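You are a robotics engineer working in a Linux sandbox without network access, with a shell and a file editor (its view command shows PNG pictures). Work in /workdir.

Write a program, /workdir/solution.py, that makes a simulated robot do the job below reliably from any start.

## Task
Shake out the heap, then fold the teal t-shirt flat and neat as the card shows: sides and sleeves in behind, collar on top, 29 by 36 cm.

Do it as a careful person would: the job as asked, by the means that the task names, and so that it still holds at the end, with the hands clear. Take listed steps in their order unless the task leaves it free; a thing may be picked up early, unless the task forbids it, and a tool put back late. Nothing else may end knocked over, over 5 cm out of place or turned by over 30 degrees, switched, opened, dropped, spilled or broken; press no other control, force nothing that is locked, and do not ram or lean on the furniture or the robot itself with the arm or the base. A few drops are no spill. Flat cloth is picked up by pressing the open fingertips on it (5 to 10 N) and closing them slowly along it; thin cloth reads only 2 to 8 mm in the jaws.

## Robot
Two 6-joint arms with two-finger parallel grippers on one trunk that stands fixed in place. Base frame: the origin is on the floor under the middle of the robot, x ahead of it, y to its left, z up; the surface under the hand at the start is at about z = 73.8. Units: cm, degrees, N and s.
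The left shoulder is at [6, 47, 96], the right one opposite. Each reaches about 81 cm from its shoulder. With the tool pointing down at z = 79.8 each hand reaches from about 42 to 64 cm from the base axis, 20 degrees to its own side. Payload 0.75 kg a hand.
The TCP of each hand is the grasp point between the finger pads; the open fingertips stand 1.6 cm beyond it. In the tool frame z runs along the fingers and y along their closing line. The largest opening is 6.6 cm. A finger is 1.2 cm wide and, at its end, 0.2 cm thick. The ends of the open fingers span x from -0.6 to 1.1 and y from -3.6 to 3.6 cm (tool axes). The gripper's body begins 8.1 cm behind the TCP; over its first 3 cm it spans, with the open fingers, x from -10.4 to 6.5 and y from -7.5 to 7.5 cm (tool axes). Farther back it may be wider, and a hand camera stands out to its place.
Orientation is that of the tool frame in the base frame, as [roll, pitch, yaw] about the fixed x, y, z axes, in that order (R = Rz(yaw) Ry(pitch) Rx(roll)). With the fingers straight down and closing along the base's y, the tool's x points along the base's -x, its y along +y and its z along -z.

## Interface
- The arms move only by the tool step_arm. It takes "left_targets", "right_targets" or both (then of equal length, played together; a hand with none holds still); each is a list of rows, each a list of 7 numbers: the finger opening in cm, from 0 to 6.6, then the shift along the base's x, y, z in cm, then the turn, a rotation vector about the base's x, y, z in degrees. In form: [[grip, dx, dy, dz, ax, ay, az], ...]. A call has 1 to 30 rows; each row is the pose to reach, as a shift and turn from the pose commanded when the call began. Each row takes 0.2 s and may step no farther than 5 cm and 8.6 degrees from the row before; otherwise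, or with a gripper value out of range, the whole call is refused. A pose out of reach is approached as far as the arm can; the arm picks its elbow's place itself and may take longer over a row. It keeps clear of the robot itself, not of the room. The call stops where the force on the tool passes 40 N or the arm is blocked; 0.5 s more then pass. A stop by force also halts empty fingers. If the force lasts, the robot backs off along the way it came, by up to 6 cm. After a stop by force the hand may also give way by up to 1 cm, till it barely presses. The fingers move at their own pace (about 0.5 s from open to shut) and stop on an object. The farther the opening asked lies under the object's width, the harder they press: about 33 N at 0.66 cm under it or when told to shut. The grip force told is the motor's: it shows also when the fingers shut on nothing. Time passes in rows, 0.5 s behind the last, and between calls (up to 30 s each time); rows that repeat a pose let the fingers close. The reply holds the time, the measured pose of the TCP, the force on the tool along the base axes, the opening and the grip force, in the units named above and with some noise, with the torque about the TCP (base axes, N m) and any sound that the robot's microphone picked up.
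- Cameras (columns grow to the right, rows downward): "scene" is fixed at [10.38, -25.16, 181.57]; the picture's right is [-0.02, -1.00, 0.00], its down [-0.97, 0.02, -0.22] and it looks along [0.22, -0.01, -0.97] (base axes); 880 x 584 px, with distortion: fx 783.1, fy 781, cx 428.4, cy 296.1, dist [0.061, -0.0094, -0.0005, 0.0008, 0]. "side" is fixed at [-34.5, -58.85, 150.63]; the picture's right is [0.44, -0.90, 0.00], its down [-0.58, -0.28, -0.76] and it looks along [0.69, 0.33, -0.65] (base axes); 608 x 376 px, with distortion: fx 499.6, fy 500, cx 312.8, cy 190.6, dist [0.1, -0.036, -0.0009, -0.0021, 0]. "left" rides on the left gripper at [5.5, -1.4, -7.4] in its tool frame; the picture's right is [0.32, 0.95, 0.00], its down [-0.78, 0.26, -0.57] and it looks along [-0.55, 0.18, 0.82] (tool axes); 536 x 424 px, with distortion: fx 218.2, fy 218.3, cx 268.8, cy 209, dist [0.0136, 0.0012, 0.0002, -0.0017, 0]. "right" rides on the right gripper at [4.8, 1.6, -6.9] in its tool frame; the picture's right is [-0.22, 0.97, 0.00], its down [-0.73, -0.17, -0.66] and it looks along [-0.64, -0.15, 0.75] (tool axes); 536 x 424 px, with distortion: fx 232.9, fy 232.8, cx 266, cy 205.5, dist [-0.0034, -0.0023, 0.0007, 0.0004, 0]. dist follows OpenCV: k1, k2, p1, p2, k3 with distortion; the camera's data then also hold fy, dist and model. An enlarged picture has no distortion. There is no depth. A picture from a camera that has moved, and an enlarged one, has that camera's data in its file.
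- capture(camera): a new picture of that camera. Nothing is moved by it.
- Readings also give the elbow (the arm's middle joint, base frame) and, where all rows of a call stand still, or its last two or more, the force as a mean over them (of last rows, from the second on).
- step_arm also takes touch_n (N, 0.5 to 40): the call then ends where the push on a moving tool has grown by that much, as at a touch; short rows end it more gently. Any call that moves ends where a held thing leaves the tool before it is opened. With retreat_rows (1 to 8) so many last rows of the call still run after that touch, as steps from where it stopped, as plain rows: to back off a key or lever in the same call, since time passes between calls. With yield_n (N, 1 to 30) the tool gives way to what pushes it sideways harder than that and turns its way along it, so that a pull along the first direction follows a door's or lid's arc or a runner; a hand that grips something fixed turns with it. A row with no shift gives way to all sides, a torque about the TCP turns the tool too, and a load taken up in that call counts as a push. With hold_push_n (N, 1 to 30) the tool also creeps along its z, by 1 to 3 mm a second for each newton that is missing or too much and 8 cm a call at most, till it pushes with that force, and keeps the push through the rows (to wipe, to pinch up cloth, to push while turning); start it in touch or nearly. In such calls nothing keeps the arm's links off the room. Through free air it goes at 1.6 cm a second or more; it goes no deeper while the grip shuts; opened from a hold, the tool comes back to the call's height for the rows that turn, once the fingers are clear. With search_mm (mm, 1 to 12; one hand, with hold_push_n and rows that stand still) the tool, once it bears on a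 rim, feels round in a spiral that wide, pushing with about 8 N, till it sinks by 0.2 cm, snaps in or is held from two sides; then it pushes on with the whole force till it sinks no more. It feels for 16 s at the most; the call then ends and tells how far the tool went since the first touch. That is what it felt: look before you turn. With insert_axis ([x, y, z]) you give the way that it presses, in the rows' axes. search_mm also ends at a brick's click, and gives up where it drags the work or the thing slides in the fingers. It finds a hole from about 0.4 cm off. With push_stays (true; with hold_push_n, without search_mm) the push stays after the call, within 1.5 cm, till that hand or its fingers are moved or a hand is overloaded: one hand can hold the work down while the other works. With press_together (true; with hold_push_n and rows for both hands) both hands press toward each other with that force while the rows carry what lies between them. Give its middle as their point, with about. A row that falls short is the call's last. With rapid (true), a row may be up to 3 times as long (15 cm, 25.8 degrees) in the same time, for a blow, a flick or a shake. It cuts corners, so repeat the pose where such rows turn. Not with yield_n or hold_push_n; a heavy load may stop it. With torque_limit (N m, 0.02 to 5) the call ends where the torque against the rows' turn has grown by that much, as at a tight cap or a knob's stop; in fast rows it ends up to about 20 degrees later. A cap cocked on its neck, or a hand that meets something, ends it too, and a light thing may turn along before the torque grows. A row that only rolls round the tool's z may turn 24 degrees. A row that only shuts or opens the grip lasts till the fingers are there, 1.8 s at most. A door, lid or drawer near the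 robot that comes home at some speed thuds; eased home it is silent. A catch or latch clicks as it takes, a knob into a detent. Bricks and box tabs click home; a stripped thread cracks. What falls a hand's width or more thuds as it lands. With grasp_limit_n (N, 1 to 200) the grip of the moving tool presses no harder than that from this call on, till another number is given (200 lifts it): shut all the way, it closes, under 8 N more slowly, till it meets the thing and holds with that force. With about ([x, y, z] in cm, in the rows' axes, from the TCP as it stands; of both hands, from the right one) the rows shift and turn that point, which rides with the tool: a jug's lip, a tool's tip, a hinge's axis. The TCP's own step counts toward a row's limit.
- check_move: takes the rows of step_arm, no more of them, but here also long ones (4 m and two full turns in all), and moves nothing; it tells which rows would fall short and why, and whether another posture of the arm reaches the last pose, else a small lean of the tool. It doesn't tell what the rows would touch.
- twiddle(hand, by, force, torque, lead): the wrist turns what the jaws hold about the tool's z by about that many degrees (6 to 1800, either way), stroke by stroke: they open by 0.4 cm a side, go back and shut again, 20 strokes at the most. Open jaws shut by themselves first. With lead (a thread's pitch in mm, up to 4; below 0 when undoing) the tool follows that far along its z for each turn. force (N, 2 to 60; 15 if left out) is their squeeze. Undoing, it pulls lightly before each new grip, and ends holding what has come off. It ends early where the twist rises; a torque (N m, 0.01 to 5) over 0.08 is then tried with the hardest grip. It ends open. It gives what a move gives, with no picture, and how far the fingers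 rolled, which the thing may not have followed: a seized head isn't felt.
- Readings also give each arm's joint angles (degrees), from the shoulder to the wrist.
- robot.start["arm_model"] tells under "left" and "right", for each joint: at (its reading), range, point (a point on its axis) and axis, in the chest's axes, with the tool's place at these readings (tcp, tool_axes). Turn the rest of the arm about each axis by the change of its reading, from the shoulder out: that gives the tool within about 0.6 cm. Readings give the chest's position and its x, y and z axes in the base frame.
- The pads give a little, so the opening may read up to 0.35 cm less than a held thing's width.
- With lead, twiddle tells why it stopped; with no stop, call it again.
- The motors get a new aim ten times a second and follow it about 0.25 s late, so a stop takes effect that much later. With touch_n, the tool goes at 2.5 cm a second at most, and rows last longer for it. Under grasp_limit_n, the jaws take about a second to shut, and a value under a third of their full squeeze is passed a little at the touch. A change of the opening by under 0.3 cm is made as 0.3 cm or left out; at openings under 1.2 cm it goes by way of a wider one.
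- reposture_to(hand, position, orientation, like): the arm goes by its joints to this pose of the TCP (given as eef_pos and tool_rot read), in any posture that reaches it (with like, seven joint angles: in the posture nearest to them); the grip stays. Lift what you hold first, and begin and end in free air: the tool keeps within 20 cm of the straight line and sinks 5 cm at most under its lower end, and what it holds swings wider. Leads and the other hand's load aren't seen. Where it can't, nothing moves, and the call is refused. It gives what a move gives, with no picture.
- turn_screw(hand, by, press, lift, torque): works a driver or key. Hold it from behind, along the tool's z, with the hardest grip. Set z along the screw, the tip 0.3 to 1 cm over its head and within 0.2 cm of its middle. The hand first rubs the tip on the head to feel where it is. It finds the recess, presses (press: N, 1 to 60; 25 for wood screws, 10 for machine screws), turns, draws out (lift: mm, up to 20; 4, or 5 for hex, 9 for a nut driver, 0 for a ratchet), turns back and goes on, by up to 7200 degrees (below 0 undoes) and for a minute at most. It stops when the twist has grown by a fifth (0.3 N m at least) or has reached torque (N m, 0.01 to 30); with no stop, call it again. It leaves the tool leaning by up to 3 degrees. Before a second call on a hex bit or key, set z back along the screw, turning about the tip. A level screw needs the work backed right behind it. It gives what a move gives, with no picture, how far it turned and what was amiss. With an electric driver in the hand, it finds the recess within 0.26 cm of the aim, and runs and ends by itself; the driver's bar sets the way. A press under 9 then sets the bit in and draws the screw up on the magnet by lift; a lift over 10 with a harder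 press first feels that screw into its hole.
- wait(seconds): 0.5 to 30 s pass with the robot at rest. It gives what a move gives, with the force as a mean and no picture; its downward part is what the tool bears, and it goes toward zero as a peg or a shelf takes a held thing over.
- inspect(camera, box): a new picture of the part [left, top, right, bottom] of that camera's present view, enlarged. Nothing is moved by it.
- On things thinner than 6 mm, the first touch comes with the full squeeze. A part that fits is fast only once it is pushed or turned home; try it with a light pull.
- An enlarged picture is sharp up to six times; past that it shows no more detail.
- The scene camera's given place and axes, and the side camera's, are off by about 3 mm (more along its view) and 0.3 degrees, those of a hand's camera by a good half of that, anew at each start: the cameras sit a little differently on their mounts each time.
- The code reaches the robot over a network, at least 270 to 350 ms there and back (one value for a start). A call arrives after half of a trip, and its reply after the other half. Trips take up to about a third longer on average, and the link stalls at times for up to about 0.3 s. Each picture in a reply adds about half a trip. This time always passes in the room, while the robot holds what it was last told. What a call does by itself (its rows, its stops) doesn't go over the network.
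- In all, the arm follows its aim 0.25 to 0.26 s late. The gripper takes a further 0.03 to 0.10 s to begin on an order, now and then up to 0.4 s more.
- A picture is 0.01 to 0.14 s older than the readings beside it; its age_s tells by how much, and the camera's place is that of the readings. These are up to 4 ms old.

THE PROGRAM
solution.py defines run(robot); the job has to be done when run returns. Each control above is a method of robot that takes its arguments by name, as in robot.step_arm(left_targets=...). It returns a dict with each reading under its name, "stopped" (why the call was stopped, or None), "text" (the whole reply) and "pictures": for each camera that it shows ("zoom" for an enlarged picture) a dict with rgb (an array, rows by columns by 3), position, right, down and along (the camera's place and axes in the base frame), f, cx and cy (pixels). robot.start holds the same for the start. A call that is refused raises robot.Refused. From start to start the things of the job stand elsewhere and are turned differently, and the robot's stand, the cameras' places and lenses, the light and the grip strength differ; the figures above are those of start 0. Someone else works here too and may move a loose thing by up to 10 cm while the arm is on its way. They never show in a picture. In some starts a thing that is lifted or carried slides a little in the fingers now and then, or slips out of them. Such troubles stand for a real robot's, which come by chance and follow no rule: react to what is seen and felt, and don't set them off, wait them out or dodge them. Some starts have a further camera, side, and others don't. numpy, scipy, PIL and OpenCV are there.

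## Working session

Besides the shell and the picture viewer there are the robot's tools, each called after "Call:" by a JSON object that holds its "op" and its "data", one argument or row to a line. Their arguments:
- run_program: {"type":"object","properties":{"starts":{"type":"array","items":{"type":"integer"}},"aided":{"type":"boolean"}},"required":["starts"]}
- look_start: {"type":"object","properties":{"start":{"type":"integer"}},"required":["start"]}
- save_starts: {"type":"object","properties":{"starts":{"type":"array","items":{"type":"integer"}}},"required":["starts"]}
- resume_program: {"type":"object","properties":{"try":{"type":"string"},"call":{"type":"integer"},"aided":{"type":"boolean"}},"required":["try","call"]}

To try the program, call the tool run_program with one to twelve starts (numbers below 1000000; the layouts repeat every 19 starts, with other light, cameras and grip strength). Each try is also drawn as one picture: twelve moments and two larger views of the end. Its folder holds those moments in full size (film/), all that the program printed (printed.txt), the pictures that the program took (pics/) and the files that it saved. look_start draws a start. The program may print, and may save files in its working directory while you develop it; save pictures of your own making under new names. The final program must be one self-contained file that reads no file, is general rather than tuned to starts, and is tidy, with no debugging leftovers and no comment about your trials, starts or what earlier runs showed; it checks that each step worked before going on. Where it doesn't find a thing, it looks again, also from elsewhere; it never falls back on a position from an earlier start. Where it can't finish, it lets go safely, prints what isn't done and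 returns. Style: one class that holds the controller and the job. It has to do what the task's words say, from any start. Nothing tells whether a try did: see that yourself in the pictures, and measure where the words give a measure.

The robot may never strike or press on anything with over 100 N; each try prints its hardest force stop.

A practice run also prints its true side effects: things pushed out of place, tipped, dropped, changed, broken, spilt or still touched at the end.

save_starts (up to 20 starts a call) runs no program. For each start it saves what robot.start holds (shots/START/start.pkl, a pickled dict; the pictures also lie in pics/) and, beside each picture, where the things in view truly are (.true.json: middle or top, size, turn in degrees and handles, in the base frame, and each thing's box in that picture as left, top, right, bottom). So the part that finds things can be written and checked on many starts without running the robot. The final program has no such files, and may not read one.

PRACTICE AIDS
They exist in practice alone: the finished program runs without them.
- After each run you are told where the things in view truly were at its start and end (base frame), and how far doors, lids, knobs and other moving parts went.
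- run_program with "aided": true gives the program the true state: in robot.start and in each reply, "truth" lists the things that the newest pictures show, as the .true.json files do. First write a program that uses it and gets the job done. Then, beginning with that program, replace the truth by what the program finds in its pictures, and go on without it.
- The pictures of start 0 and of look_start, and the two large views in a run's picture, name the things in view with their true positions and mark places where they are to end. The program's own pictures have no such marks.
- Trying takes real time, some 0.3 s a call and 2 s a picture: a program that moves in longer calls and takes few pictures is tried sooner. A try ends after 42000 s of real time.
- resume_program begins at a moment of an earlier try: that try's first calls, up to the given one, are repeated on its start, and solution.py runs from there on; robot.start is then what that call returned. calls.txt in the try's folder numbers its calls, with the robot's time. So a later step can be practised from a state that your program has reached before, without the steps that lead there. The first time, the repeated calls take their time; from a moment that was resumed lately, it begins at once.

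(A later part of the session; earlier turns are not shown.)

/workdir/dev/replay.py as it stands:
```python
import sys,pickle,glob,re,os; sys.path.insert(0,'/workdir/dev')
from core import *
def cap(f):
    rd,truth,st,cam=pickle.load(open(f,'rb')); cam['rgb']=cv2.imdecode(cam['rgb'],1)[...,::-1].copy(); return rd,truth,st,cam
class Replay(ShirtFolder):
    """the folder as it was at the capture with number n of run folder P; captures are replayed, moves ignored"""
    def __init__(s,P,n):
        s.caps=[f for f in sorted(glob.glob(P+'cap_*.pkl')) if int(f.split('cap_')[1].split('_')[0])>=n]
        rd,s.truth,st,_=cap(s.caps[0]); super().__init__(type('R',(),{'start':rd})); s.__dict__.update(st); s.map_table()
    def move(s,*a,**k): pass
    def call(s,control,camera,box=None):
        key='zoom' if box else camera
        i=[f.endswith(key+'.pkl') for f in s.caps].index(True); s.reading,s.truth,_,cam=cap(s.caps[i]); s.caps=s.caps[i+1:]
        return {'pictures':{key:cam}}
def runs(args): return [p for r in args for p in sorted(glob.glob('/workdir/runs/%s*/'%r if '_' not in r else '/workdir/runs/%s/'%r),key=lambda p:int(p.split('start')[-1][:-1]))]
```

```bash
cd /workdir; cat src/d_unfold.py
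```

```text
    # ---------------------------------------------------------------- shaking out

    def find_shirt(self, height=0.6):
        for _ in range(3):
            self.survey(height=height)
            if self.shirt.sum() > 100 * MAP_SCALE ** 2:
                return
        raise Setback("the shirt was not found")

    def take_heap(self):
        """Takes the shirt by its thickest part, and tells with which hand."""
        self.find_shirt()
        depth = ndimage.distance_transform_edt(self.shirt) / MAP_SCALE
        worth = {hand: np.minimum(depth, 2 * self.access[hand]) for hand in HANDS}
        hand = max(HANDS, key=lambda hand: worth[hand].max() - SIDE[hand])
        xy = GRID[np.unravel_index(worth[hand].argmax(), MAP_SHAPE)]
        self.seat({hand: self.fingertips_at(hand, xy, self.azimuth(hand, xy))}, {hand: 5.0}, 5.0)
        self.shut({hand: -0.3 * UP}, 6)
        self.check_hold([hand])
        return hand

    def dangle(self, hand):
        """Shakes the shirt from one hand, high up, and tells how far down it hangs."""
        other = OTHER[hand]
        free = GRID[(self.on_table > 6.5) & (self.access[other] > 4) & (GRID[..., 0] > 34)
                    & (norm(GRID - self.shoulder[other][:2]) < TABLE_REACH - 8.5)]
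        xy = free[norm(free - self.shoulder[hand][:2]).argmin()]
        top = self.above(xy, 86)
        while not len(self.tilts(hand, top)):
            top = top - UP
        facing, toward = self.azimuth(hand, xy), self.azimuth(other, xy)
        watch = self.above(self.shoulder[other][:2] + 27 * along(toward), 38), attitude(toward, 55), OPEN
        self.move({hand: (at_height(self.aim[hand], max(self.aim[hand][2], self.table + 14)),), "step": 5})
        self.check_hold([hand])
        self.move({other: (self.aim[other] + UP, None, OPEN), "rows": 2},
                  {other: (at_height(self.aim[other], self.table + 45),)}, {other: watch, "step": 10},
                  {hand: (self.above(xy, 45), facing)}, {hand: (top,), "step": 10},
                  *[{hand: (top - dip * UP,), "step": 13} for dip in (12, 0, 12, 0)], {"rows": 3})
        self.check_hold([hand])
        camera = self.picture(other)
        aside, drop = np.meshgrid(np.arange(-20, 20, 0.5), np.arange(20, 100, 0.5))
        pixels, seen = project(camera, at_height(xy + aside[..., None] * along(toward + 90), top[2] - drop))
        cloth = largest(seen & (sample(camera["teal"], pixels) > 0.5))
        if not cloth.any():
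            raise Setback("no shirt hangs from the hand")
        return float(drop[cloth].max())

    def take_lowest(self, hand, length):
        """Trails the dangling shirt's lowest tip onto the table and pinches it with the other hand."""
        other, start = OTHER[hand], self.aim[hand][:2]
        height = min(length + 3, self.aim[hand][2] - self.table)
        self.move({hand: (self.above(start, height),)},
                  {hand: (self.above(start + [29, 0], max(min(length, height) - 28, 10)),), other: self.lookout(other), "step": 6})
        self.check_hold([hand])
        self.survey(["scene"])
        if self.find_tip(other) is None:
            self.look_closely(other, start)
        tip = self.find_tip(other)
        if tip is None or norm(tip - self.aim[hand][:2]) < 16:
            raise Setback("the shirt's tip was not found")
        self.pinch({other: (self.inside(tip), 0.0)})

    def hold_far_ends(self, hand):
        """Passes the shirt from hand to hand by its lowest tip, till the hands hold two far ends of it.
        Tells a span at which it is not yet taut."""
        for _ in range(4):
            length = self.dangle(hand)
            self.take_lowest(hand, length)
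            hand = OTHER[hand]
            if length > SHIRT_LENGTH + 2:
                break
        return 0.84 * (min(length, 78) - 2)

    def hang_out(self, span, height):
        """Lifts the shirt between both hands, draws it taut from that span on and shakes it. Tells the taut span."""
        self.note_hold()
        self.move({hand: (at_height(self.aim[hand], max(self.aim[hand][2], self.table + 18)),) for hand in HANDS} | {"step": 4.5})
        self.check_hold()
        centre = np.array([54.0, -4.0])
        self.move(self.pair(centre, 0, min(0.93 * span, 52), height - 8), self.pair(centre, 0, span, height, step=4))
        while span < 78 and self.tension() < 3.5:
            self.check_hold()
            span *= 1.085
            self.move(self.pair(centre, 0, span, height, step=4))
        self.move(*[self.pair(centre, 0, span, height + rise, step=11) for rise in (4, -6, 4, -6, 2)])
        self.check_hold()
        return span

    def spread(self, span, length):
        """Lays the shirt down from two held points, flat at its lower end, and maps it. The left hand lets go
        only if its camera is needed. Tells the direction of the lay and where the held points are."""
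        def cost(place):
            return (sum(shortfall(lookup(self.access[hand], place(0, SIDE[hand] * 23)), 3) for hand in HANDS)
                    + sum(shortfall(lookup(self.off_card, place(ahead, -25)), 5, 0.6) for ahead in (8, 16, 24)))

        edge, way = self.best_place((35, -6, 0), cost)
        span = self.hang_out(span, length + 6)
        ends = {}
        for hand, share in (("left", 0.5), ("right", -0.44)):
            free = GRID[self.access[hand] > 5]
            ends[hand] = free[norm(free - edge - [37, share * span] @ frame(way)).argmin()]
        self.move(*self.drape(edge - 6 * along(way), way, span, length, length - 33),
                  *({hand: (self.above(ends[hand] + ahead * along(way), height),) for hand in HANDS} | {"step": 3}
                    for ahead, height in ((2, 9), (0, 2.8))))
        self.check_hold()
        self.survey(["scene"])
        if lookup(self.known, edge + np.mgrid[-4:18, -20:28].reshape(2, -1).T @ frame(way)).mean() < 0.98:
            self.let_go(1.0, ["left"])
            self.survey(["scene", "left"])
        return way, ends

    def hold_hem(self, span, length=SLEEVES_TO_HEM):
        """Spreads the held shirt and moves one hand to a free tip, again and again, till both corners of the hem can be taken."""
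        kept = None
        for _ in range(7):
            way, ends = self.spread(span, length)
            low = min(end @ along(way) for end in ends.values()) - 9
            left, right, tip = (self.corner(lambda places: pull * places @ along(way + aside) + shortfall(-places @ along(way), -low, 0.02))
                                for pull, aside in ((0.025, -40), (0.025, 40), (0.01, 0)))
            if self.is_hem(left, right):
                self.let_go(1.0)
                return self.take({"left": self.inside(left), "right": self.inside(right)})
            hand, other = sorted(HANDS, key=lambda hand: norm(ends[hand] - tip))
            spots, length = {hand: self.rim_spot(hand, tip)}, SLEEVES_TO_HEM
            tangled = other == kept or tip @ along(way) > low + 4.5
            if not tangled and not self.holds(other):
                spots[other] = self.rim_spot(other, ends[other], 1.5)
            self.let_go(1.0, HANDS if tangled else [hand])
            self.take(spots)
            span, kept = (self.hold_far_ends(hand), None) if tangled else (0.8 * SLEEVE_SPAN, other)
        raise Setback("the hem's corners did not come free")

    def change_hands(self):
        """Turns the shirt round: puts the held points down where both hands reach them, and takes each with the other hand."""
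        centre, way, span = self.note_hold()
        self.move({hand: (at_height(self.aim[hand], max(self.aim[hand][2], self.table + 18)),) for hand in HANDS} | {"step": 4.5},
                  *(self.pair(np.array(xy), way, span, height, step=step) for *xy, way, span, height, step in (
                      (52, -6, 10, 42, 60, 8), (45, -19, 65, 40, 62, 8), (44, -22, 78, 38, 42, 8), (43, -22, 82, 36, 21, 6),
                      (42, -6, 90, 29, 7, 4), (41.5, -1, 92, 26, 2.8, 2))))
        self.check_hold()
        spots = {OTHER[hand]: self.aim[hand][:2] for hand in HANDS}
        self.let_go(0.5)
        self.find_shirt()
        self.take({hand: self.rim_spot(hand, xy + [0, 2], 1.2) for hand, xy in spots.items()})

    def find_fold_line(self, way):
        """If the shirt lies open and front up: where each hand takes it for the fold across, as (xy, facing)."""
        found = self.find_print(way)
        if not found or abs(found[1] - way) > 12:
            return None
        way = (way + found[1]) / 2
        middle = found[0] + PRINT_TO_CREASE * along(way)
        sides = {hand: self.reach_of_cloth(middle, way + 90 * SIDE[hand]) for hand in HANDS}
        if not -4.5 < sum(sides.values()) - HEM_WIDTH < 8 or abs(sides["left"] - sides["right"]) > 6:
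            return None
        return {hand: (middle + SIDE[hand] * np.array([-0.5, min(sides[hand], 25) - 2.0]) @ frame(way), way - 90 * SIDE[hand]) for hand in HANDS}

    def lay_open(self):
        """Lays the shirt down from its hem till it lies open, front up and collar near. Tells where to take it next."""
        def cost(place):
            return (sum(shortfall(lookup(self.access[hand], place(35, SIDE[hand] * 22)), 3.5, 2)
                        + shortfall(lookup(self.access[hand], place(47, SIDE[hand] * 23)), -3, 0.5) for hand in HANDS)
                    + shortfall(lookup(self.on_table, place(26, 24)), 3) + shortfall(lookup(self.on_table, place(4, 16)), 0, 0.3)
                    + sum(shortfall(lookup(self.off_card, place(*spot)), 3) for spot in ((8, -23), (16, -30), (24, -30)))
                    + sum(shortfall(place(-2, aside)[..., 0], 23, 3) for aside in (-10, 10)))

        collar, way = self.best_place((26, -10, 8), cost)
        chest = collar + np.mgrid[18:28, -6:7].reshape(2, -1).T @ frame(way)
        for _ in range(5):
            span = self.hang_out(HEM_WIDTH - 7.5, SHIRT_LENGTH + 3)
            if span > HEM_WIDTH + 10:
                self.hold_hem(0.9 * span)
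                continue
            self.move(*self.drape(collar - 3.5 * along(way), way, span, SHIRT_LENGTH, 27.5), *self.sweep(collar, way, (49, 22, span, 4)))
            self.check_hold()
            self.survey(["scene"])
            if self.shows_print() or lookup(self.known, chest).mean() < 0.9:
                self.move(*self.sweep(collar, way, (50, 13, span - 2, 4)))
                self.let_go()
                self.find_shirt()
                spots, front_up = self.find_fold_line(way), self.shows_print()
                if spots:
                    return spots
                tips = {hand: self.corner(lambda places: 0.03 * places @ along(way - 55 * SIDE[hand])) for hand in HANDS}
                self.take({hand: self.rim_spot(hand, tips[hand]) for hand in HANDS})
                self.hold_hem(self.note_hold()[2], SLEEVES_TO_HEM + 4)
                if front_up:
                    continue
            else:
                self.move(self.pair(collar + 22 * along(way), way, span, 58))
            self.change_hands()
        raise Setback("the shirt did not come to lie open")
```

```bash
cd /workdir; cat src/e_fold.py src/z_tail.py; cat src/devwrap.py; cat dev/s_full.py; cat build.py
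```

```text
    # ---------------------------------------------------------------- folding

    def look_at_front(self, way, height=0.6):
        self.find_shirt(height)
        found = self.find_print(way)
        if not found:
            raise Setback("the print is not on top")
        return found

    def fold_across(self, spots):
        """Takes the open shirt by its sides and lays it down with the hem's half behind. Tells the direction from collar to crease."""
        self.pinch(spots, 3.5)
        centre, way, rest = self.note_hold()
        rest = max(rest, HEM_WIDTH - 7)
        span = rest + 4.5
        self.move(*self.sweep(centre, way, (-2, 14, rest + 1, 4), (-8, 46, span, 6), (-8, 40, span, 8), (-8, 47, span, 8)))
        self.check_hold()

        def cost(place):
            shoulder = place(-32.5, WIDTH / 2)
            return (sum(shortfall(lookup(self.access[hand], place(0, SIDE[hand] * 22)), 1, 2) for hand in HANDS)
                    + shortfall(lookup(self.on_table, shoulder), 6, 2) + shortfall(shoulder[..., 0], 29, 2)
                    + shortfall(-norm(shoulder - self.shoulder["right"][:2]), -60)
                    + sum(shortfall(lookup(self.off_card, place(*spot)), 3, 1.5) for spot in ((-41, -24), (-33, -26), (-24, -30), (-16, -30))))

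        crease, way = self.best_place((62, 0, 24), cost)
        self.move(*self.drape(crease - 45 * along(way), way, span, LENGTH + 1.5, 4.5),
                  *self.sweep(crease, way, (-2, 3.5, span - 1, 2), (0, 2.6, rest + 1, 1.5)))
        self.check_hold()
        self.let_go()
        return way

    def scoop(self, way):
        """Takes all layers along the line of the left fold: at the shoulder, where they lie open, and at the crease."""
        origin, way = self.look_at_front(way)
        middle, ahead = origin + HELD_LINE * along(way + 90), along(way)
        to_shoulder, to_crease = (self.reach_of_cloth(middle, way + turn) for turn in (180, 0))
        if not 30.5 < to_shoulder + to_crease < 36.5:
            raise Setback("the fold across is not where it should be")
        outer_tip = self.above(middle - (to_shoulder + 0.9) * ahead, 0)
        for roll in range(0, 40, 3):
            turn = Rotation.from_rotvec(at_height(roll * ahead, 0), degrees=True) * attitude(way, 4, -90)
            if self.reaches("right", outer_tip + at_height([6, 2] @ frame(way), 2), turn.apply(UP)):
                break
        self.seat({"left": self.fingertips_at("left", middle + (to_crease - 1.7) * ahead, way - 90),
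                   "right": (outer_tip - turn.apply([0, -OPEN / 2 - 0.2, FINGERTIP]), turn)}, {"left": 4.5, "right": OPEN})
        # The inner fingers stand still, or move alike, so that both halves are equally long between the hands.
        deeper = np.clip(1.4 * (to_shoulder + to_crease - 33.6), 0, 2.8)
        self.shut({"left": self.turn["left"].apply([0, min(deeper - BALANCE, 1), 0]) - 0.4 * UP,
                   "right": at_height((3.1 + deeper) * ahead, -0.7)}, 8, hold_push_n=4)

    def lay_sides(self, edge, way, span, fronts):
        """Trails the far side onto the table, then turns the front back over it; the held side slips in under it.
        fronts says how much cloth each hand is to keep on top. Tells by how much more it is, as far as that is seen."""
        def leg(station, step, flare):
            return {hand: self.sweep(edge, way, (*station(fronts[hand]), step), flare=flare)[0][hand] for hand in HANDS} | {"step": step}

        self.move(*self.sweep(edge, way, *[(-9, height, span, 7) for height in (55, 51, 57)], flare=FLARE), {"rows": 2},
                  *self.sweep(edge, way, (-9, 51, span, 4), (3, 45.5, span, 4), (16, 37, span, 4), flare=FLARE),
                  leg(lambda front: (50 - front, front + 3, span), 3, FLARE))
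        self.move(leg(lambda front: (48.5 - 1.5 * front, 14, span), 3.5, FLARE / 2),
                  leg(lambda front: (49.4 - 2 * front, 3, span - 1), 2.5, 0))
        self.check_hold()
        self.survey(["scene"], 1.5)
        excess, steps = {}, np.arange(FRONT - 8, FRONT + 10, 0.1)
        for hand in HANDS:
            line = (0.85 * self.aim[hand] + 0.15 * self.aim[OTHER[hand]])[:2] + steps[:, None] * along(way)
            bare = lookup(self.known & ~self.shirt, line) > 0.5
            if bare.any():
                excess[hand] = steps[bare.argmax()] - FRONT
        return {hand: excess.get(hand, excess.get(OTHER[hand], 0.0)) for hand in HANDS}

    def fold_sides(self):
        """Folds both sides in behind, again if the width comes out wrong. Tells the direction from collar to crease."""
        centre, way, rest = self.note_hold()
        span = rest + 3.5
        self.move(*self.sweep(centre, way, (0, 12, rest + 1, 3), (0, 35, span, 6), flare=FLARE))
        self.check_hold()

        def cost(place):
            return (sum(shortfall(lookup(self.access[hand], place(ahead, SIDE[hand] * 14)), margin)
                        for hand in HANDS for ahead, margin in ((0, 5), (25, 0)))
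                    + shortfall(lookup(self.off_card, place(10, -22)), 6))

        edge, way = self.best_place((35, -9, -4), cost)
        fronts = {"left": FRONT + 2.4, "right": FRONT + 0.3}
        for attempt in range(3):
            excess = self.lay_sides(edge, way, span, fronts)
            if attempt == 2 or max(map(abs, excess.values())) < 2.0:
                break
            fronts = {hand: np.clip(fronts[hand] - excess[hand], FRONT - 5, FRONT + 4) for hand in HANDS}
            self.move(*self.sweep(edge, way, (8, 25, span, 6)))
        self.let_go(6.0, rise=1.0)
        return way + 90

    def measure(self, way):
        """The folded shirt's width and length, how far its collar is off the middle, and how far anything sticks out."""
        origin, way = self.look_at_front(way, 1.3)
        points = GRID[self.shirt] - origin + COLLAR_TO_PRINT * along(way)
        way = min(way + np.arange(-12, 12, 0.5), key=lambda trial: np.ptp(points @ frame(trial).T, axis=0).prod())
        down, across = frame(way) @ points.T
        sticking_out = 0
        for outward, aside, collar in ((down, across, 0), (-down, across, 0.8), (across, down, 0), (-across, down, 0)):
            strips = np.round(aside - aside.min()).astype(int)
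            edge = ndimage.maximum(outward, strips, np.unique(strips))
            sticking_out = max(sticking_out, np.max(edge) - collar - np.percentile(edge, 70))
        return np.ptp(across), np.ptp(down), (across.max() + across.min()) / 2, sticking_out

    def faults(self, way):
        """What is amiss with the folded shirt, by the measures on the card."""
        width, length, off_middle, sticking_out = self.measure(way)
        standing_up = self.relief()
        self.move({"left": self.lookout("left")})
        if standing_up is None:
            print("The shirt's flatness could not be measured.")
        checks = ((abs(width - WIDTH) > TOLERANCE - 0.3, f"it is {width:.1f} cm wide"),
                  (abs(length - LENGTH) > TOLERANCE - 0.3, f"it is {length:.1f} cm long"),
                  (abs(off_middle) > 2.0, f"its collar is {abs(off_middle):.1f} cm off the middle"),
                  (sticking_out > STICKS_OUT, f"a part sticks out by {sticking_out:.1f} cm"),
                  ((standing_up or 0) > STANDS_UP, "a part stands up"))
        return [fault for amiss, fault in checks if amiss]

    def work(self):
        """Shakes out and folds the shirt, and begins anew as long as a step fails or the result misses the card's measures."""
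        while True:
            try:
                if self.access is None:
                    self.find_room()
                self.put_down()
                self.hold_hem(self.hold_far_ends(self.take_heap()))
                self.scoop(self.fold_across(self.lay_open()))
                faults = self.faults(self.fold_sides())
                if not faults:
                    print("The shirt is folded as the card shows.")
                    return
                trouble = "the shirt is folded, but " + " and ".join(faults)
            except (Setback, self.robot.Refused) as setback:
                trouble = f"the shirt is not folded: {setback}"
            if self.reading["clock"] > LAST_START:
                break
            print(f"Beginning anew, as {trouble}.")
        for _ in range(3):
            with contextlib.suppress(Setback, self.robot.Refused):
                self.put_down()
        print(f"Not done: {trouble}.")


def run(robot):
    ShirtFolder(robot).work()


import time as _time, pickle as _pickle


_LOG = open("log.txt", "w", buffering=1)
_print = print


def print(*a):
    _print(*a, file=_LOG)
    if not str(a[0]).startswith(("#", ">", "<", "STATE", "  ")):
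        _print(*a)


def to_px(xy):
    return tuple(int(round(v)) for v in ((MAP_CORNER - np.asarray(xy)[:2]) * MAP_SCALE)[::-1])


class Dev(ShirtFolder):
    KEEP = ("table", "touches", "grey", "camera_skew", "edges", "card", "twist")

    def __init__(s, robot):
        s.n, s.t0, s.truth, s.robot, s.im = 0, _time.time(), None, robot, None
        s.note(robot.start)
        if "left_eef_pos" not in robot.start:
            robot.start.update(robot.wait(seconds=0.5)); s.n += 1
        super().__init__(robot)

    def restore(s, st):
        s.n += st.pop("n")
        s.__dict__.update(st); s.card = np.array(s.card); s.edges = np.array(s.edges); s.camera_skew = {h: np.array(v) for h, v in s.camera_skew.items()}
        s.map_table()
        for h in HANDS:
            w = s.reading[h + "_gripper_width"]; s.grip[h] = 0 if w < 1.3 else min(OPEN, w)

    def state(s):
        plain = lambda v: {k: plain(x) for k, x in v.items()} if isinstance(v, dict) else None if v is None else np.round(v, 3).tolist()
        print("STATE", {"n": s.n, **{k: plain(getattr(s, k)) for k in s.KEEP}})

    def note(s, r):
        for t in r.get("truth") or []:
            if "shirt" in t["name"]:
                s.truth = t

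    def call(s, name, **k):
        t = _time.time()
        r = super().call(name, **k)
        s.n += 1
        s.note(r)
        msg = "#%d %s %.0f/%.0f" % (s.n, k.get("camera", name), _time.time() - t, _time.time() - s.t0)
        if "left_eef_pos" in r:
            msg += " t=%.1f" % r["clock"]
            for h in HANDS:
                if h + "_targets" in k:
                    f = lambda v: " ".join("%.1f" % x for x in v)
                    msg += " | %s [%s] e[%s] F[%s] w%.2f g%.0f" % (h[0], f(r[h + "_eef_pos"]), f(r[h + "_eef_pos"] - s.aim[h] - k[h + "_targets"][-1][1:4]), f(r[h + "_force"]), r[h + "_gripper_width"], r[h + "_grip_force"])
        if name in ("capture", "inspect"):
            key = k["camera"] if name == "capture" else "zoom"
            _pickle.dump(({k: v for k, v in s.reading.items() if k not in ("pictures", "text")}, s.truth, {k: getattr(s, k) for k in s.KEEP},
                          {**r["pictures"][key], "rgb": cv2.imencode(".jpg", r["pictures"][key]["rgb"][..., ::-1], [1, 96, cv2.IMWRITE_JPEG_SAMPLING_FACTOR, cv2.IMWRITE_JPEG_SAMPLING_FACTOR_444])[1]}),
                         open("cap_%03d_%s.pkl" % (s.n, key), "wb"))
        extra = [l for l in r["text"].split("\n") if not l.startswith(("left_", "right_", "chest", "clock", "taken", "stops so far", "left joints", "right joints"))]
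        print(msg, *(["!!"] + extra if any(extra) else []))
        return r

    def survey(s, *a, **k):
        super().survey(*a, **k)
        s.im = s.colours[..., ::-1].copy(); s.imname = "dbg_%03d.jpg" % s.n
        for m, c in ((s.shirt, (0, 255, 255)), (s.on_table > 0, (0, 0, 255)), (s.off_card < 0, (0, 0, 255))):
            cv2.drawContours(s.im, cv2.findContours(m.astype(np.uint8), cv2.RETR_LIST, cv2.CHAIN_APPROX_NONE)[0], -1, c, 1)
        if s.truth:
            print("   TRUTH", s.truth["own_corners"], "neck", s.truth["neck"], "open", s.truth["lies_open"], "top", s.truth["top_z"])
            for name, p in zip("HhSsN", s.truth["own_corners"] + [s.truth["neck"]]):
                cv2.circle(s.im, to_px(p), 2, (255, 0, 255), -1); cv2.putText(s.im, name, to_px(p), 0, 0.5, (255, 0, 255), 1)
        cv2.imwrite(s.imname, s.im)
        s.state()

    def mark(s, pts, colour=(0, 0, 255), closed=None):
        if s.im is None:
            return
        if closed is None:
            for p in pts:
                cv2.circle(s.im, to_px(p), 5, colour, 1)
        else:
            cv2.polylines(s.im, [np.array([to_px(p) for p in pts])], closed, colour, 1)
        cv2.imwrite(s.imname, s.im)

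    def corner(s, cost):
        out = super().corner(cost); s.mark([out], (255, 255, 255)); print("< corner", out.round(1).tolist())
        return out

    def seat(s, poses, *a, **k):
        s.mark([p + FINGERTIP * R.apply(UP) for p, R in poses.values()])
        return super().seat(poses, *a, **k)

    def shut(s, shifts, rows, **k):
        if k: print("LEFT"); s.picture("left"); s.picture("right")
        super().shut(shifts, rows, **k)
        if k: s.picture("left"); s.picture("right"); print("GRIP", BALANCE, [v.round(1).tolist() for v in shifts.values()], [s.reading[h + "_gripper_width"] for h in HANDS])

    def lay_sides(s, edge, way, span, fronts):
        print("> lay_sides", fronts)
        s.move(*s.sweep(edge, way, (-9, 55, span, 7), flare=FLARE), {"rows": 2})
        s.picture("left"); t = s.truth; L, R = (np.array(s.reading[h + "_eef_pos"]) for h in HANDS)
        loc = lambda p: [*np.round(frame(way) @ (np.array(p) - R)[:2], 1).tolist(), round(p[2] - R[2], 1)]
        if t: print("X hang %.1f" % span, "L", *loc(L), "| hems", *loc(t["own_corners"][0]), ",", *loc(t["own_corners"][1]), "| sleeve", *loc(t["own_corners"][3]))
        s.picture("right")
        with contextlib.suppress(s.robot.Refused):
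            if "side" in s.robot.start["pictures"]: s.picture("side")
        out = super().lay_sides(edge, way, span, fronts); print("< lay_sides", out)
        return out


def _trace(name):
    def f(s, *a, **k):
        short = lambda v: np.round(v, 2).tolist() if isinstance(v, (np.ndarray, float)) and np.size(v) < 9 else [short(x) for x in v] if isinstance(v, (tuple, list)) else {k: short(x) for k, x in v.items()} if isinstance(v, dict) and len(v) < 9 else v if isinstance(v, (str, int, bool, np.bool_, type(None))) else "."
        if name not in QUIET:
            print(">", name, *short(a))
        out = getattr(ShirtFolder, name)(s, *a, **k)
        if out is not None:
            print("<", name, short(out))
        return out
    setattr(Dev, name, f)


QUIET = ("tension", "best_place", "offset_seen", "reach_of_cloth", "note_hold", "find_print", "is_hem", "find_tip")
for _n in [n for n in vars(ShirtFolder) if n not in vars(Dev) and not n.startswith("_") and n not in "shows_print posture rows_needed measured_pose adopt_pose azimuth facing reaches tilts track move play above lookout withdraw pair fingertips_at shut holds check_hold span picture view align find_edge find_card map_table find_shirt let_go sweep drape look_at_front lay_sides_ rim_spot inside take reach_of_cloth".split()]:
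    _trace(_n)


def run(robot):
    s = Dev(robot)
    if RESUME:
        s.restore(RESUME)
    try:
        exec(SCRIPT, {**globals(), "s": s})
    except Exception as e:
        import traceback
        print("  ", traceback.format_exc())
        print("EXC", repr(e)[:200], [f.name for f in traceback.extract_tb(e.__traceback__) if f.name != "f"][2:])
s.find_room()
while True:
    try:
        s.put_down(); s.hold_hem(s.hold_far_ends(s.take_heap())); s.scoop(s.fold_across(s.lay_open())); f = s.faults(s.fold_sides())
        print("END", f, round(s.truth["top_z"] - s.table, 1), round(s.reading["clock"]))
        break
    except Setback as e:
        import traceback
        print("SET", round(s.reading["clock"]), str(e)[:70], [f.name for f in traceback.extract_tb(e.__traceback__) if f.name not in ("f", "move", "play", "check_hold")][1:])
        s.survey(["scene"])
        if s.reading["clock"] > 230:
            s.put_down()
            break
"""build.py final | build.py dev [SCRIPT [RUN CALL]]"""
import sys, glob, re, os
core=''.join(open(f).read() for f in sorted(glob.glob('/workdir/src/?_*.py')))
open('/workdir/dev/core.py','w').write(core)
if sys.argv[1]=='dev':
    script=sys.argv[2] if len(sys.argv)>2 else 's.work()'
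    if os.path.exists(script): script=open(script).read()
    st=None
    if len(sys.argv)>3:
        L=[eval(l[6:]) for l in open('/workdir/runs/%s/log.txt'%sys.argv[3]) if l.startswith('STATE')]
        n=int(sys.argv[4]); st=([l for l in L if l['n']<=n] or L[:1])[-1]; st['n']=n
    core+=open('/workdir/src/devwrap.py').read()+'\n\nRESUME = %r\nSCRIPT = %r\n'%(st,script)
if sys.argv[1]!='core': open('/workdir/solution.py','w').write(core)
```

```bash
cd /workdir; cat dev/states.py | head -40; cat dev/at.py; cat dev/spreads.py; cat st.sh lg.sh; ls runs | tail -14
```

```text
"""states.py RUNNO...: which corners were held at each spread, and where the corners lay"""
import sys,glob,re,numpy as np
for P in [p for r in sys.argv[1:] for p in sorted(glob.glob('/workdir/runs/%s*/'%r),key=lambda p:int(p.split('start')[-1][:-1]))]:
    pos={}; T=None; held={}; span=None
    for l in open(P+'log.txt'):
        if l[0]=='#':
            n=int(l.split()[0][1:])
            for h,x in re.findall(r'\| ([lr]) \[([^\]]*)\]',l): pos[h]=np.array(x.split(),float)
        m=re.match(r'   TRUTH (.*) neck (.*) open',l)
        if m: T=np.array(eval(m[1])+[eval(m[2])])
        if l.startswith('> pinch'):
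            for h,(xy,f) in eval(l[8:l.index('}')+1]).items():
                d=np.linalg.norm(T[:,:2]-xy,axis=1); held[h]=' '.join('%s%.0f'%('HhSsN'[i],d[i]) for i in np.argsort(d) if d[i]<10 or d[i]==d.min())
        if l.startswith('< hang_out'): span=l.split()[2]
        if l.startswith('< dangle'): print(P.split('/')[-2][4:],n,'dangle',l.split()[2],held.get(hand,'heap'))
        if l.startswith('> dangle'): hand=l.split()[2]
        if l.startswith('> take_heap'): held={}
        if l.startswith('< is_hem'): print(P.split('/')[-2][4:],n,'   spread',held.get('left'),'|',held.get('right'),span,l.split()[2])
"""at.py RUNNO PATTERN COLS WIDTH [starts]: the last survey image before each log line that matches"""
import sys,glob,re,os,cv2,numpy as np
ims=[]; cols,w=int(sys.argv[3]),int(sys.argv[4])
for P in sorted(glob.glob('/workdir/runs/%s_*/'%sys.argv[1]),key=lambda p:int(p.split('start')[-1][:-1])):
    k=P.split('start')[-1][:-1]
    if len(sys.argv)>5 and k not in sys.argv[5:]: continue
    last=None
    for l in open(P+'log.txt'):
        if l.startswith('STATE'): n=int(re.match(r"STATE {'n': (\d+)",l)[1])
        elif re.match(sys.argv[2],l) and n!=last:
            last=n; im=cv2.imread(P+'dbg_%03d.jpg'%n)[60:350,50:450]; im=cv2.resize(im,(w,int(w*290/400)),interpolation=cv2.INTER_AREA)
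            cv2.putText(im,'%s@%d'%(k,n),(3,14),0,.5,(0,0,0),3); cv2.putText(im,'%s@%d'%(k,n),(3,14),0,.5,(0,255,255),1); ims.append(im)
while len(ims)%cols: ims.append(ims[0]*0)
cv2.imwrite('/workdir/view/a.png',np.vstack([np.hstack(ims[i:i+cols]) for i in range(0,len(ims),cols)]))
from replay import *
out=[]
for P in runs(sys.argv[1:]):
    for l in open(P+'log.txt'):
        m=re.match(r'#(\d+) scene',l)
        if m: n=int(m[1])
        if l.startswith('< spread'): way,ends=eval(l[9:])[:2]
        if l.startswith('< hang_out'): span=float(l.split()[2])
        if l.startswith('< is_hem'):
            s=Replay(P,n); s.survey(); out.append(dict(name=P.split('/')[-2][:4]+P.split('start')[-1][:-1]+'@%d'%(n+2),way=way,ends=ends,span=span,shirt=s.shirt,known=s.known,access={h:a.astype(np.float32) for h,a in s.access.items()},truth=s.truth))
pickle.dump(out,open('/workdir/dev/spreads.pkl','wb')); print(len(out))
#!/bin/bash
# stage summary
for r in $(ls -d runs/$1_* | sort -t t -k3 -n); do echo -n "${r##*start}: "; awk '/^#/{split($1,a,"#"); n=a[2]} /^> (take_heap|spread|change_hands|lay_open|fold_across|scoop|fold_sides|look_closely|hang_out)/{printf "%s@%s ", substr($2,1,6), n} /^< (dangle|hang_out|is_hem)/{printf "[%s] ", $3} /^SET/{printf "SET "} /^END/{printf "END "}' $r/log.txt; echo; done
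#!/bin/bash
grep -v -e STATE -e '^  File' -e '^    ' runs/$1/log.txt | cut -c1-${2:-200}
054_start8
055_start22
056_start40
056_start41
056_start42
056_start43
056_start44
056_start45
056_start46
056_start47
056_start48
056_start49
056_start50
056_start51
```

```bash
cd /workdir; python3 dev/states.py 056; ./st.sh 056; grep -h "^SET\|^END" runs/056_*/log.txt
```

```text
start40 23 dangle 39.0 heap
start40 35 dangle 69.0 S2 N4
start40 46 dangle 67.5 s2 H7
start40 61 dangle 78.5 h2 S8
start40 78    spread h2 S8 | N6 81.54 False
start40 94    spread H2 | N6 70.51 False
start40 104 dangle 80.0 h4
start40 121    spread h4 | N4 81.54 False
start40 137    spread H6 | N4 70.51 False
start40 147 dangle 73.0 h6
start40 165    spread h6 | N3 82.65 False
start40 181    spread H17 | N3 70.51 False
start40 193 dangle 76.5 h12
start40 210    spread h12 | N2 79.93 False
start41 19 dangle 38.0 heap
start41 31 dangle 74.5 s1 H5
start41 48    spread s1 H5 | h2 77.79 False
start41 65    spread s1 H5 | S2 76.5 True
start41 128    spread S4 | s6 58.72 False
start41 148    spread S4 | H2 83.0 False
start41 160 dangle 68.0 s1 h5
start41 171 dangle 75.0 h10
start41 187    spread h10 | s2 H9 72.19 False
start41 201    spread h10 | H2 59.89 False
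start41 213 dangle 70.0 s3
start41 224 dangle 77.0 S3
start41 241    spread S3 | H3 80.47 False
start41 257    spread S3 | s1 70.51 True
start41 300    spread S2 | s2 73.38 True
start42 17 dangle 38.5 heap
start42 32 dangle 71.0 s1 H8
start42 50    spread s1 H8 | S3 80.32 True
start43 19 dangle 63.0 heap
start43 31 dangle 69.5 h5 H7
start43 44 dangle 73.0 S0
start43 62    spread s4 H7 h9 | S0 70.21 True
start44 17 dangle 36.5 heap
start44 29 dangle 71.5 s1 H4 h9
start44 47    spread s1 H4 h9 | h2 S3 80.91 False
start44 66    spread N6 | h2 S3 76.5 False
start44 83    spread N6 | H2 76.5 False
start44 95 dangle 80.0 h3
start44 111    spread N6 s9 | h3 75.15 False
start44 131    spread N6 s9 | H3 83.0 False
start44 143 dangle 77.5 h6
start44 161    spread N7 | h6 74.66 False
start44 178    spread N7 | H9 76.5 False
start44 190 dangle 75.0 h11
start45 17 dangle 57.5 heap
start45 31 dangle 74.5 h2 H10
start45 48    spread h2 H10 | s1 N4 77.79 False
start45 67 dangle 64.5 heap
start45 80 dangle 77.0 H3 h8
start45 97    spread H3 h8 | S3 N3 80.47 False
start45 107 dangle 83.5 s3
start45 124    spread h3 | s3 81.54 False
start45 143    spread S3 H9 | s3 76.5 True
start46 20 dangle 38.0 heap
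start46 32 dangle 75.0 S5 h8 s8 H8 N9
start46 54    spread S5 h8 s8 H8 N9 | H4 78.32 True
start46 85    spread S3 | s2 h5 75.02 True
start47 21 dangle 46.5 heap
start47 36 dangle 67.0 N4 S7
start47 49 dangle 70.5 H4 h5 S9
start47 70 dangle 63.0 heap
start47 97 dangle 58.0 heap
start47 108 dangle 70.5 H4 s4
start47 119 dangle 73.5 N6 S9 s10
start47 140    spread h4 H8 | N6 S9 s10 76.71 False
start47 158    spread H3 | N6 S9 s10 70.51 False
start47 168 dangle 69.0 h1
start47 182 dangle 75.0 N3 S5 s9
start47 201    spread H11 | N3 S5 s9 78.32 False
start47 219    spread h12 | N3 S5 s9 70.51 False
start47 229 dangle 70.5 H6
start47 242 dangle 74.0 N4 S9
start48 17 dangle 43.5 heap
start48 29 dangle 65.5 N2 S9
start48 42 dangle 74.0 S3 h7
start48 62    spread H3 | S3 h7 83.82 False
start48 81    spread s2 | S3 h7 76.5 True
start48 138    spread S2 | s5 56.48 False
start48 155    spread h1 | s5 76.5 False
start48 171    spread h1 | S4 H4 59.89 False
start48 188    spread s3 | S4 H4 76.5 True
start49 18 dangle 74.5 heap
start49 35    spread H4 h9 | None 71.69 False
start49 45 dangle 86.0 s4
start49 62    spread h3 | s4 81.54 False
start49 79    spread S3 | s4 76.5 True
start50 17 dangle 30.5 heap
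start50 29 dangle 78.0 s2 H3
start50 48    spread s2 H3 | S2 h3 81.54 False
start50 65    spread s2 H3 | S3 76.5 True
start51 17 dangle 54.0 heap
start51 30 dangle 80.5 h2 S7
start51 51    spread h2 S7 | s6 81.54 False
start51 73    spread H8 S9 | s6 64.98 True
40: take_h@5 [39.0] [69.0] [67.5] [78.5] spread@69 hang_o@69 [81.54] [False] spread@85 hang_o@85 [70.51] [False] [80.0] spread@112 hang_o@112 [81.54] [False] spread@128 hang_o@128 [70.51] [False] [73.0] spread@155 hang_o@155 [82.65] [False] spread@172 hang_o@172 [70.51] [False] [76.5] spread@201 hang_o@201 [79.93] [False] SET 
41: take_h@5 [38.0] [74.5] spread@39 hang_o@39 [77.79] [False] spread@55 hang_o@55 [76.5] [True] lay_op@75 hang_o@75 [51.09] change@84 hang_o@97 [51.09] spread@119 hang_o@119 [58.72] [False] spread@137 hang_o@137 [83.0] [False] [68.0] [75.0] spread@179 hang_o@179 [72.19] [False] spread@194 hang_o@194 [59.89] [False] [70.0] [77.0] spread@232 hang_o@232 [80.47] [False] spread@248 hang_o@248 [70.51] [True] hang_o@267 [51.09] spread@289 hang_o@289 [73.38] [True] hang_o@310 [51.09] fold_a@323 scoop@333 fold_s@347 END 
42: take_h@5 [38.5] [71.0] spread@40 hang_o@40 [80.32] [True] lay_op@62 hang_o@62 [51.09] change@71 hang_o@84 [51.09] fold_a@97 scoop@107 fold_s@123 END 
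43: take_h@5 [63.0] [69.5] [73.0] spread@54 hang_o@54 [70.21] [True] lay_op@70 hang_o@70 [47.09] change@78 hang_o@93 [51.09] fold_a@106 scoop@116 fold_s@132 END 
44: take_h@5 [36.5] [71.5] spread@37 hang_o@37 [80.91] [False] spread@56 hang_o@56 [76.5] [False] spread@73 hang_o@73 [76.5] [False] [80.0] spread@103 hang_o@103 [75.15] [False] spread@120 hang_o@120 [83.0] [False] [77.5] spread@153 hang_o@153 [74.66] [False] spread@168 hang_o@168 [76.5] [False] [75.0] SET 
45: take_h@5 [57.5] [74.5] spread@39 hang_o@39 [77.79] [False] SET take_h@53 [64.5] [77.0] spread@88 hang_o@88 [80.47] [False] [83.5] spread@115 hang_o@115 [81.54] [False] spread@133 hang_o@133 [76.5] [True] lay_op@151 hang_o@151 [51.09] fold_a@164 scoop@174 fold_s@190 END 
46: take_h@5 [38.0] [75.0] spread@42 hang_o@42 [78.32] [True] lay_op@64 hang_o@64 [70.81] spread@74 hang_o@74 [75.02] [True] hang_o@93 [51.09] fold_a@106 scoop@116 fold_s@130 END 
47: take_h@5 [46.5] [67.0] [70.5] look_c@51 SET take_h@57 [63.0] look_c@72 SET take_h@78 [58.0] [70.5] [73.5] look_c@121 spread@131 hang_o@131 [76.71] [False] spread@149 hang_o@149 [70.51] [False] [69.0] [75.0] look_c@184 spread@192 hang_o@192 [78.32] [False] spread@210 hang_o@210 [70.51] [False] [70.5] [74.0] look_c@244 SET 
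48: take_h@5 [43.5] [65.5] [74.0] spread@52 hang_o@52 [83.82] [False] spread@71 hang_o@71 [76.5] [True] lay_op@89 hang_o@89 [47.09] change@97 hang_o@110 [47.09] spread@129 hang_o@129 [56.48] [False] spread@145 hang_o@145 [76.5] [False] spread@164 hang_o@164 [59.89] [False] spread@178 hang_o@178 [76.5] [True] hang_o@196 [51.09] change@205 hang_o@218 [55.43] fold_a@232 scoop@244 SET 
49: take_h@5 [74.5] spread@27 hang_o@27 [71.69] [False] [86.0] spread@53 hang_o@53 [81.54] [False] spread@69 hang_o@69 [76.5] [True] lay_op@87 hang_o@87 [47.09] fold_a@99 scoop@109 fold_s@123 END 
50: take_h@5 [30.5] [78.0] spread@39 hang_o@39 [81.54] [False] spread@55 hang_o@55 [76.5] [True] lay_op@73 hang_o@73 [47.09] change@81 hang_o@94 [47.09] fold_a@106 scoop@118 fold_s@134 END 
51: take_h@5 [54.0] [80.5] spread@39 hang_o@39 [81.54] [False] spread@62 hang_o@62 [64.98] [True] lay_op@81 hang_o@81 [47.09] fold_a@93 scoop@105 fold_s@121 END 
SET 534 the hem's corners did not come free ['hold_hem']
END ['a part stands up'] 4.8 792
END ['a part stands up'] 5.7 316
END ['it is 32.5 cm wide', 'a part stands up'] 4.7 305
SET 444 the hem's corners did not come free ['hold_hem']
SET 108 the shirt's corners lie out of reach ['hold_hem', 'take']
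END ['it is 32.3 cm wide', 'its collar is 2.1 cm off the middle', 'a part stands up'] 3.6 456
END ['its collar is 2.8 cm off the middle', 'a part stands up'] 4.8 284
SET 102 the shirt's tip was not found ['hold_far_ends', 'take_lowest']
SET 146 the shirt's tip was not found ['hold_far_ends', 'take_lowest']
SET 529 the shirt's tip was not found ['hold_hem', 'hold_far_ends', 'take_lowest']
SET 559 the fold across is not where it should be ['scoop']
END ['a part stands up'] 6.4 309
END ['it is 31.6 cm wide'] 3.8 318
END ['it is 32.1 cm wide', 'its collar is 2.7 cm off the middle', 'a part stands up'] 4.2 299
```

```bash
cd /workdir; python3 dev/at.py 056 '< is_hem' 5 380 40 44 47
```

```text
(no output)
```

View /workdir/view/a.png

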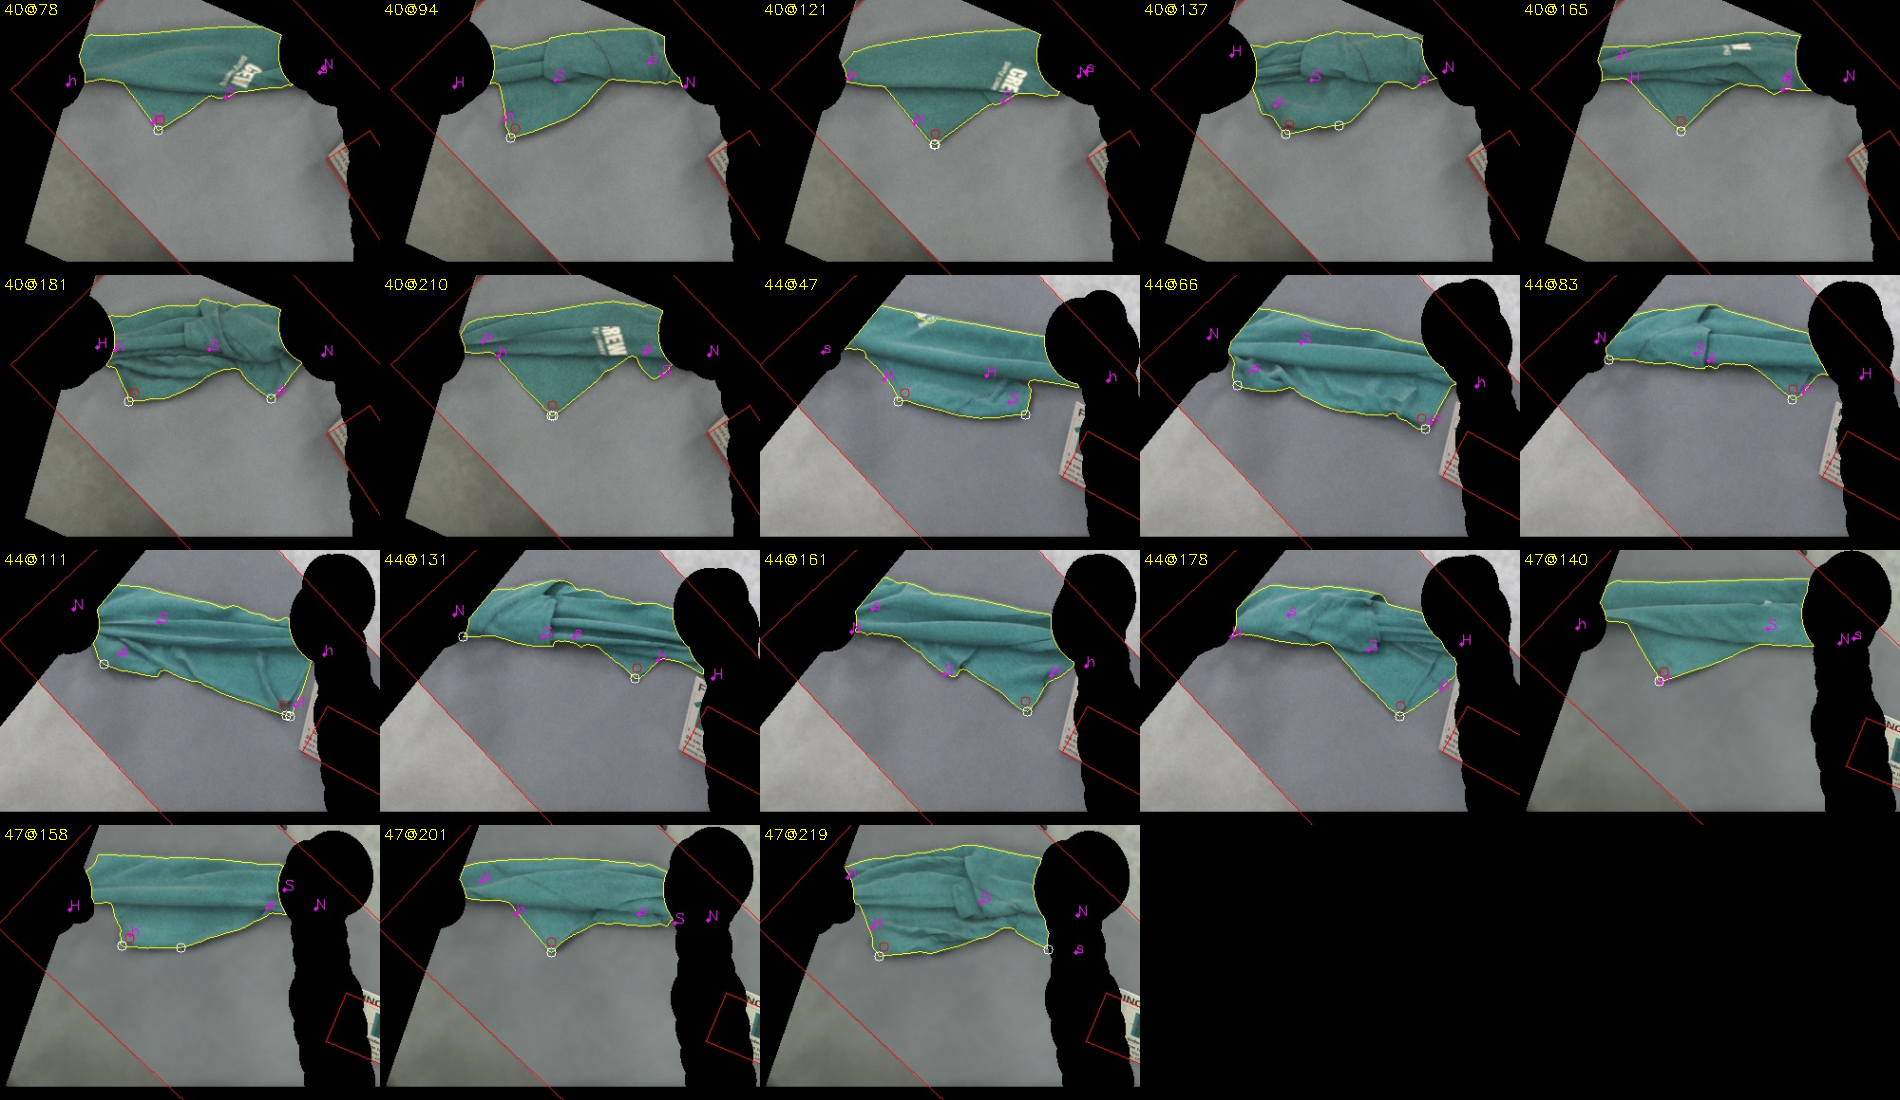

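```bash
cd /workdir; ls runs | cut -d_ -f1 | uniq -c | awk '$1>3{printf "%s(%s) ", $2,$1}'; echo; python3 dev/states.py 038 044 | cut -c6-
```

```text
003(4) 022(12) 023(8) 028(12) 033(12) 035(12) 044(12) 056(12) 
1 19 dangle 56.5 heap
1 33 dangle 77.5 h1
1 53    spread h1 | s6 74.66 False
1 71    spread H4 S9 | N15 57.96 False
1 94    spread H2 | S1 80.32 False
1 112    spread s2 | N5 S7 57.96 False
9 22 dangle 44.5 heap
9 35 dangle 71.0 N5
9 56    spread N5 | h1 S8 80.32 False
9 75    spread s6 | S2 62.89 True
10 19 dangle 40.5 heap
10 31 dangle 66.5 N7 s9
10 43 dangle 68.0 H1 h4 S7
10 54 dangle 69.0 S11
10 74    spread S11 | H4 s6 71.89 False
14 17 dangle 36.5 heap
14 29 dangle 75.5 s2 H3
14 47    spread s2 H3 | h2 S3 66.99 False
14 66    spread s1 | S2 62.89 True
16 19 dangle 34.0 heap
16 32 dangle 75.5 s1 H5 h7
16 51    spread s1 H5 h7 | S2 72.68 True
17 22 dangle 39.5 heap
17 35 dangle 71.5 S3 N5
17 55    spread S3 N5 | H3 s7 74.57 False
17 77    spread S2 | s3 74.03 True
19 21 dangle 39.5 heap
19 34 dangle 73.5 S2 N5
19 57    spread S2 N5 | H2 70.7 False
19 71 dangle 46.5 heap
19 83 dangle 71.5 h2 S8
19 105    spread h2 S8 | h3 74.57 False
22 17 dangle 28.5 heap
22 29 dangle 75.0 s2 H3 h8
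22 49    spread s2 H3 h8 | h3 S9 78.32 False
22 72    spread s2 | S3 74.03 True
24 17 dangle 63.5 heap
24 30 dangle 65.0 h7 H7
24 43 dangle 76.0 S1 N7
24 65    spread H2 s4 | S1 N7 79.4 False
24 96    spread s2 | S7 74.03 False
24 114    spread H3 | S11 57.96 False
24 135    spread s3 | h10 74.03 False
26 21 dangle 59.5 heap
26 34 dangle 75.0 h3 H10
26 56    spread h3 H10 | N5 78.32 False
26 74    spread H3 | N6 68.23 False
26 93    spread h1 | N6 62.89 True
26 138    spread h9 | N12 68.02 False
26 160    spread H12 | S6 N8 s9 80.32 False
31 17 dangle 37.5 heap
31 29 dangle 77.5 s1 H6
31 48    spread s1 H6 | h3 S6 74.66 False
31 67 dangle 59.5 heap
31 80 dangle 75.0 s1
31 99    spread s1 | h4 72.19 False
31 115    spread s1 | H2 57.96 True
31 157    spread N8 | H4 71.63 False
31 177    spread N2 | h6 80.32 False
31 197    spread N6 | H10 68.23 False
31 218    spread N6 S9 | h13 74.03 False
34 21 dangle 40.0 heap
34 35 dangle 72.0 s2 H3 h8
34 55    spread s2 H3 h8 | S3 h9 75.1 True
```

```bash
cd /workdir; python3 dev/at.py 056 '< is_hem' 6 320 41 42 43 45 46 48 49 50 51
```

```text
(no output)
```

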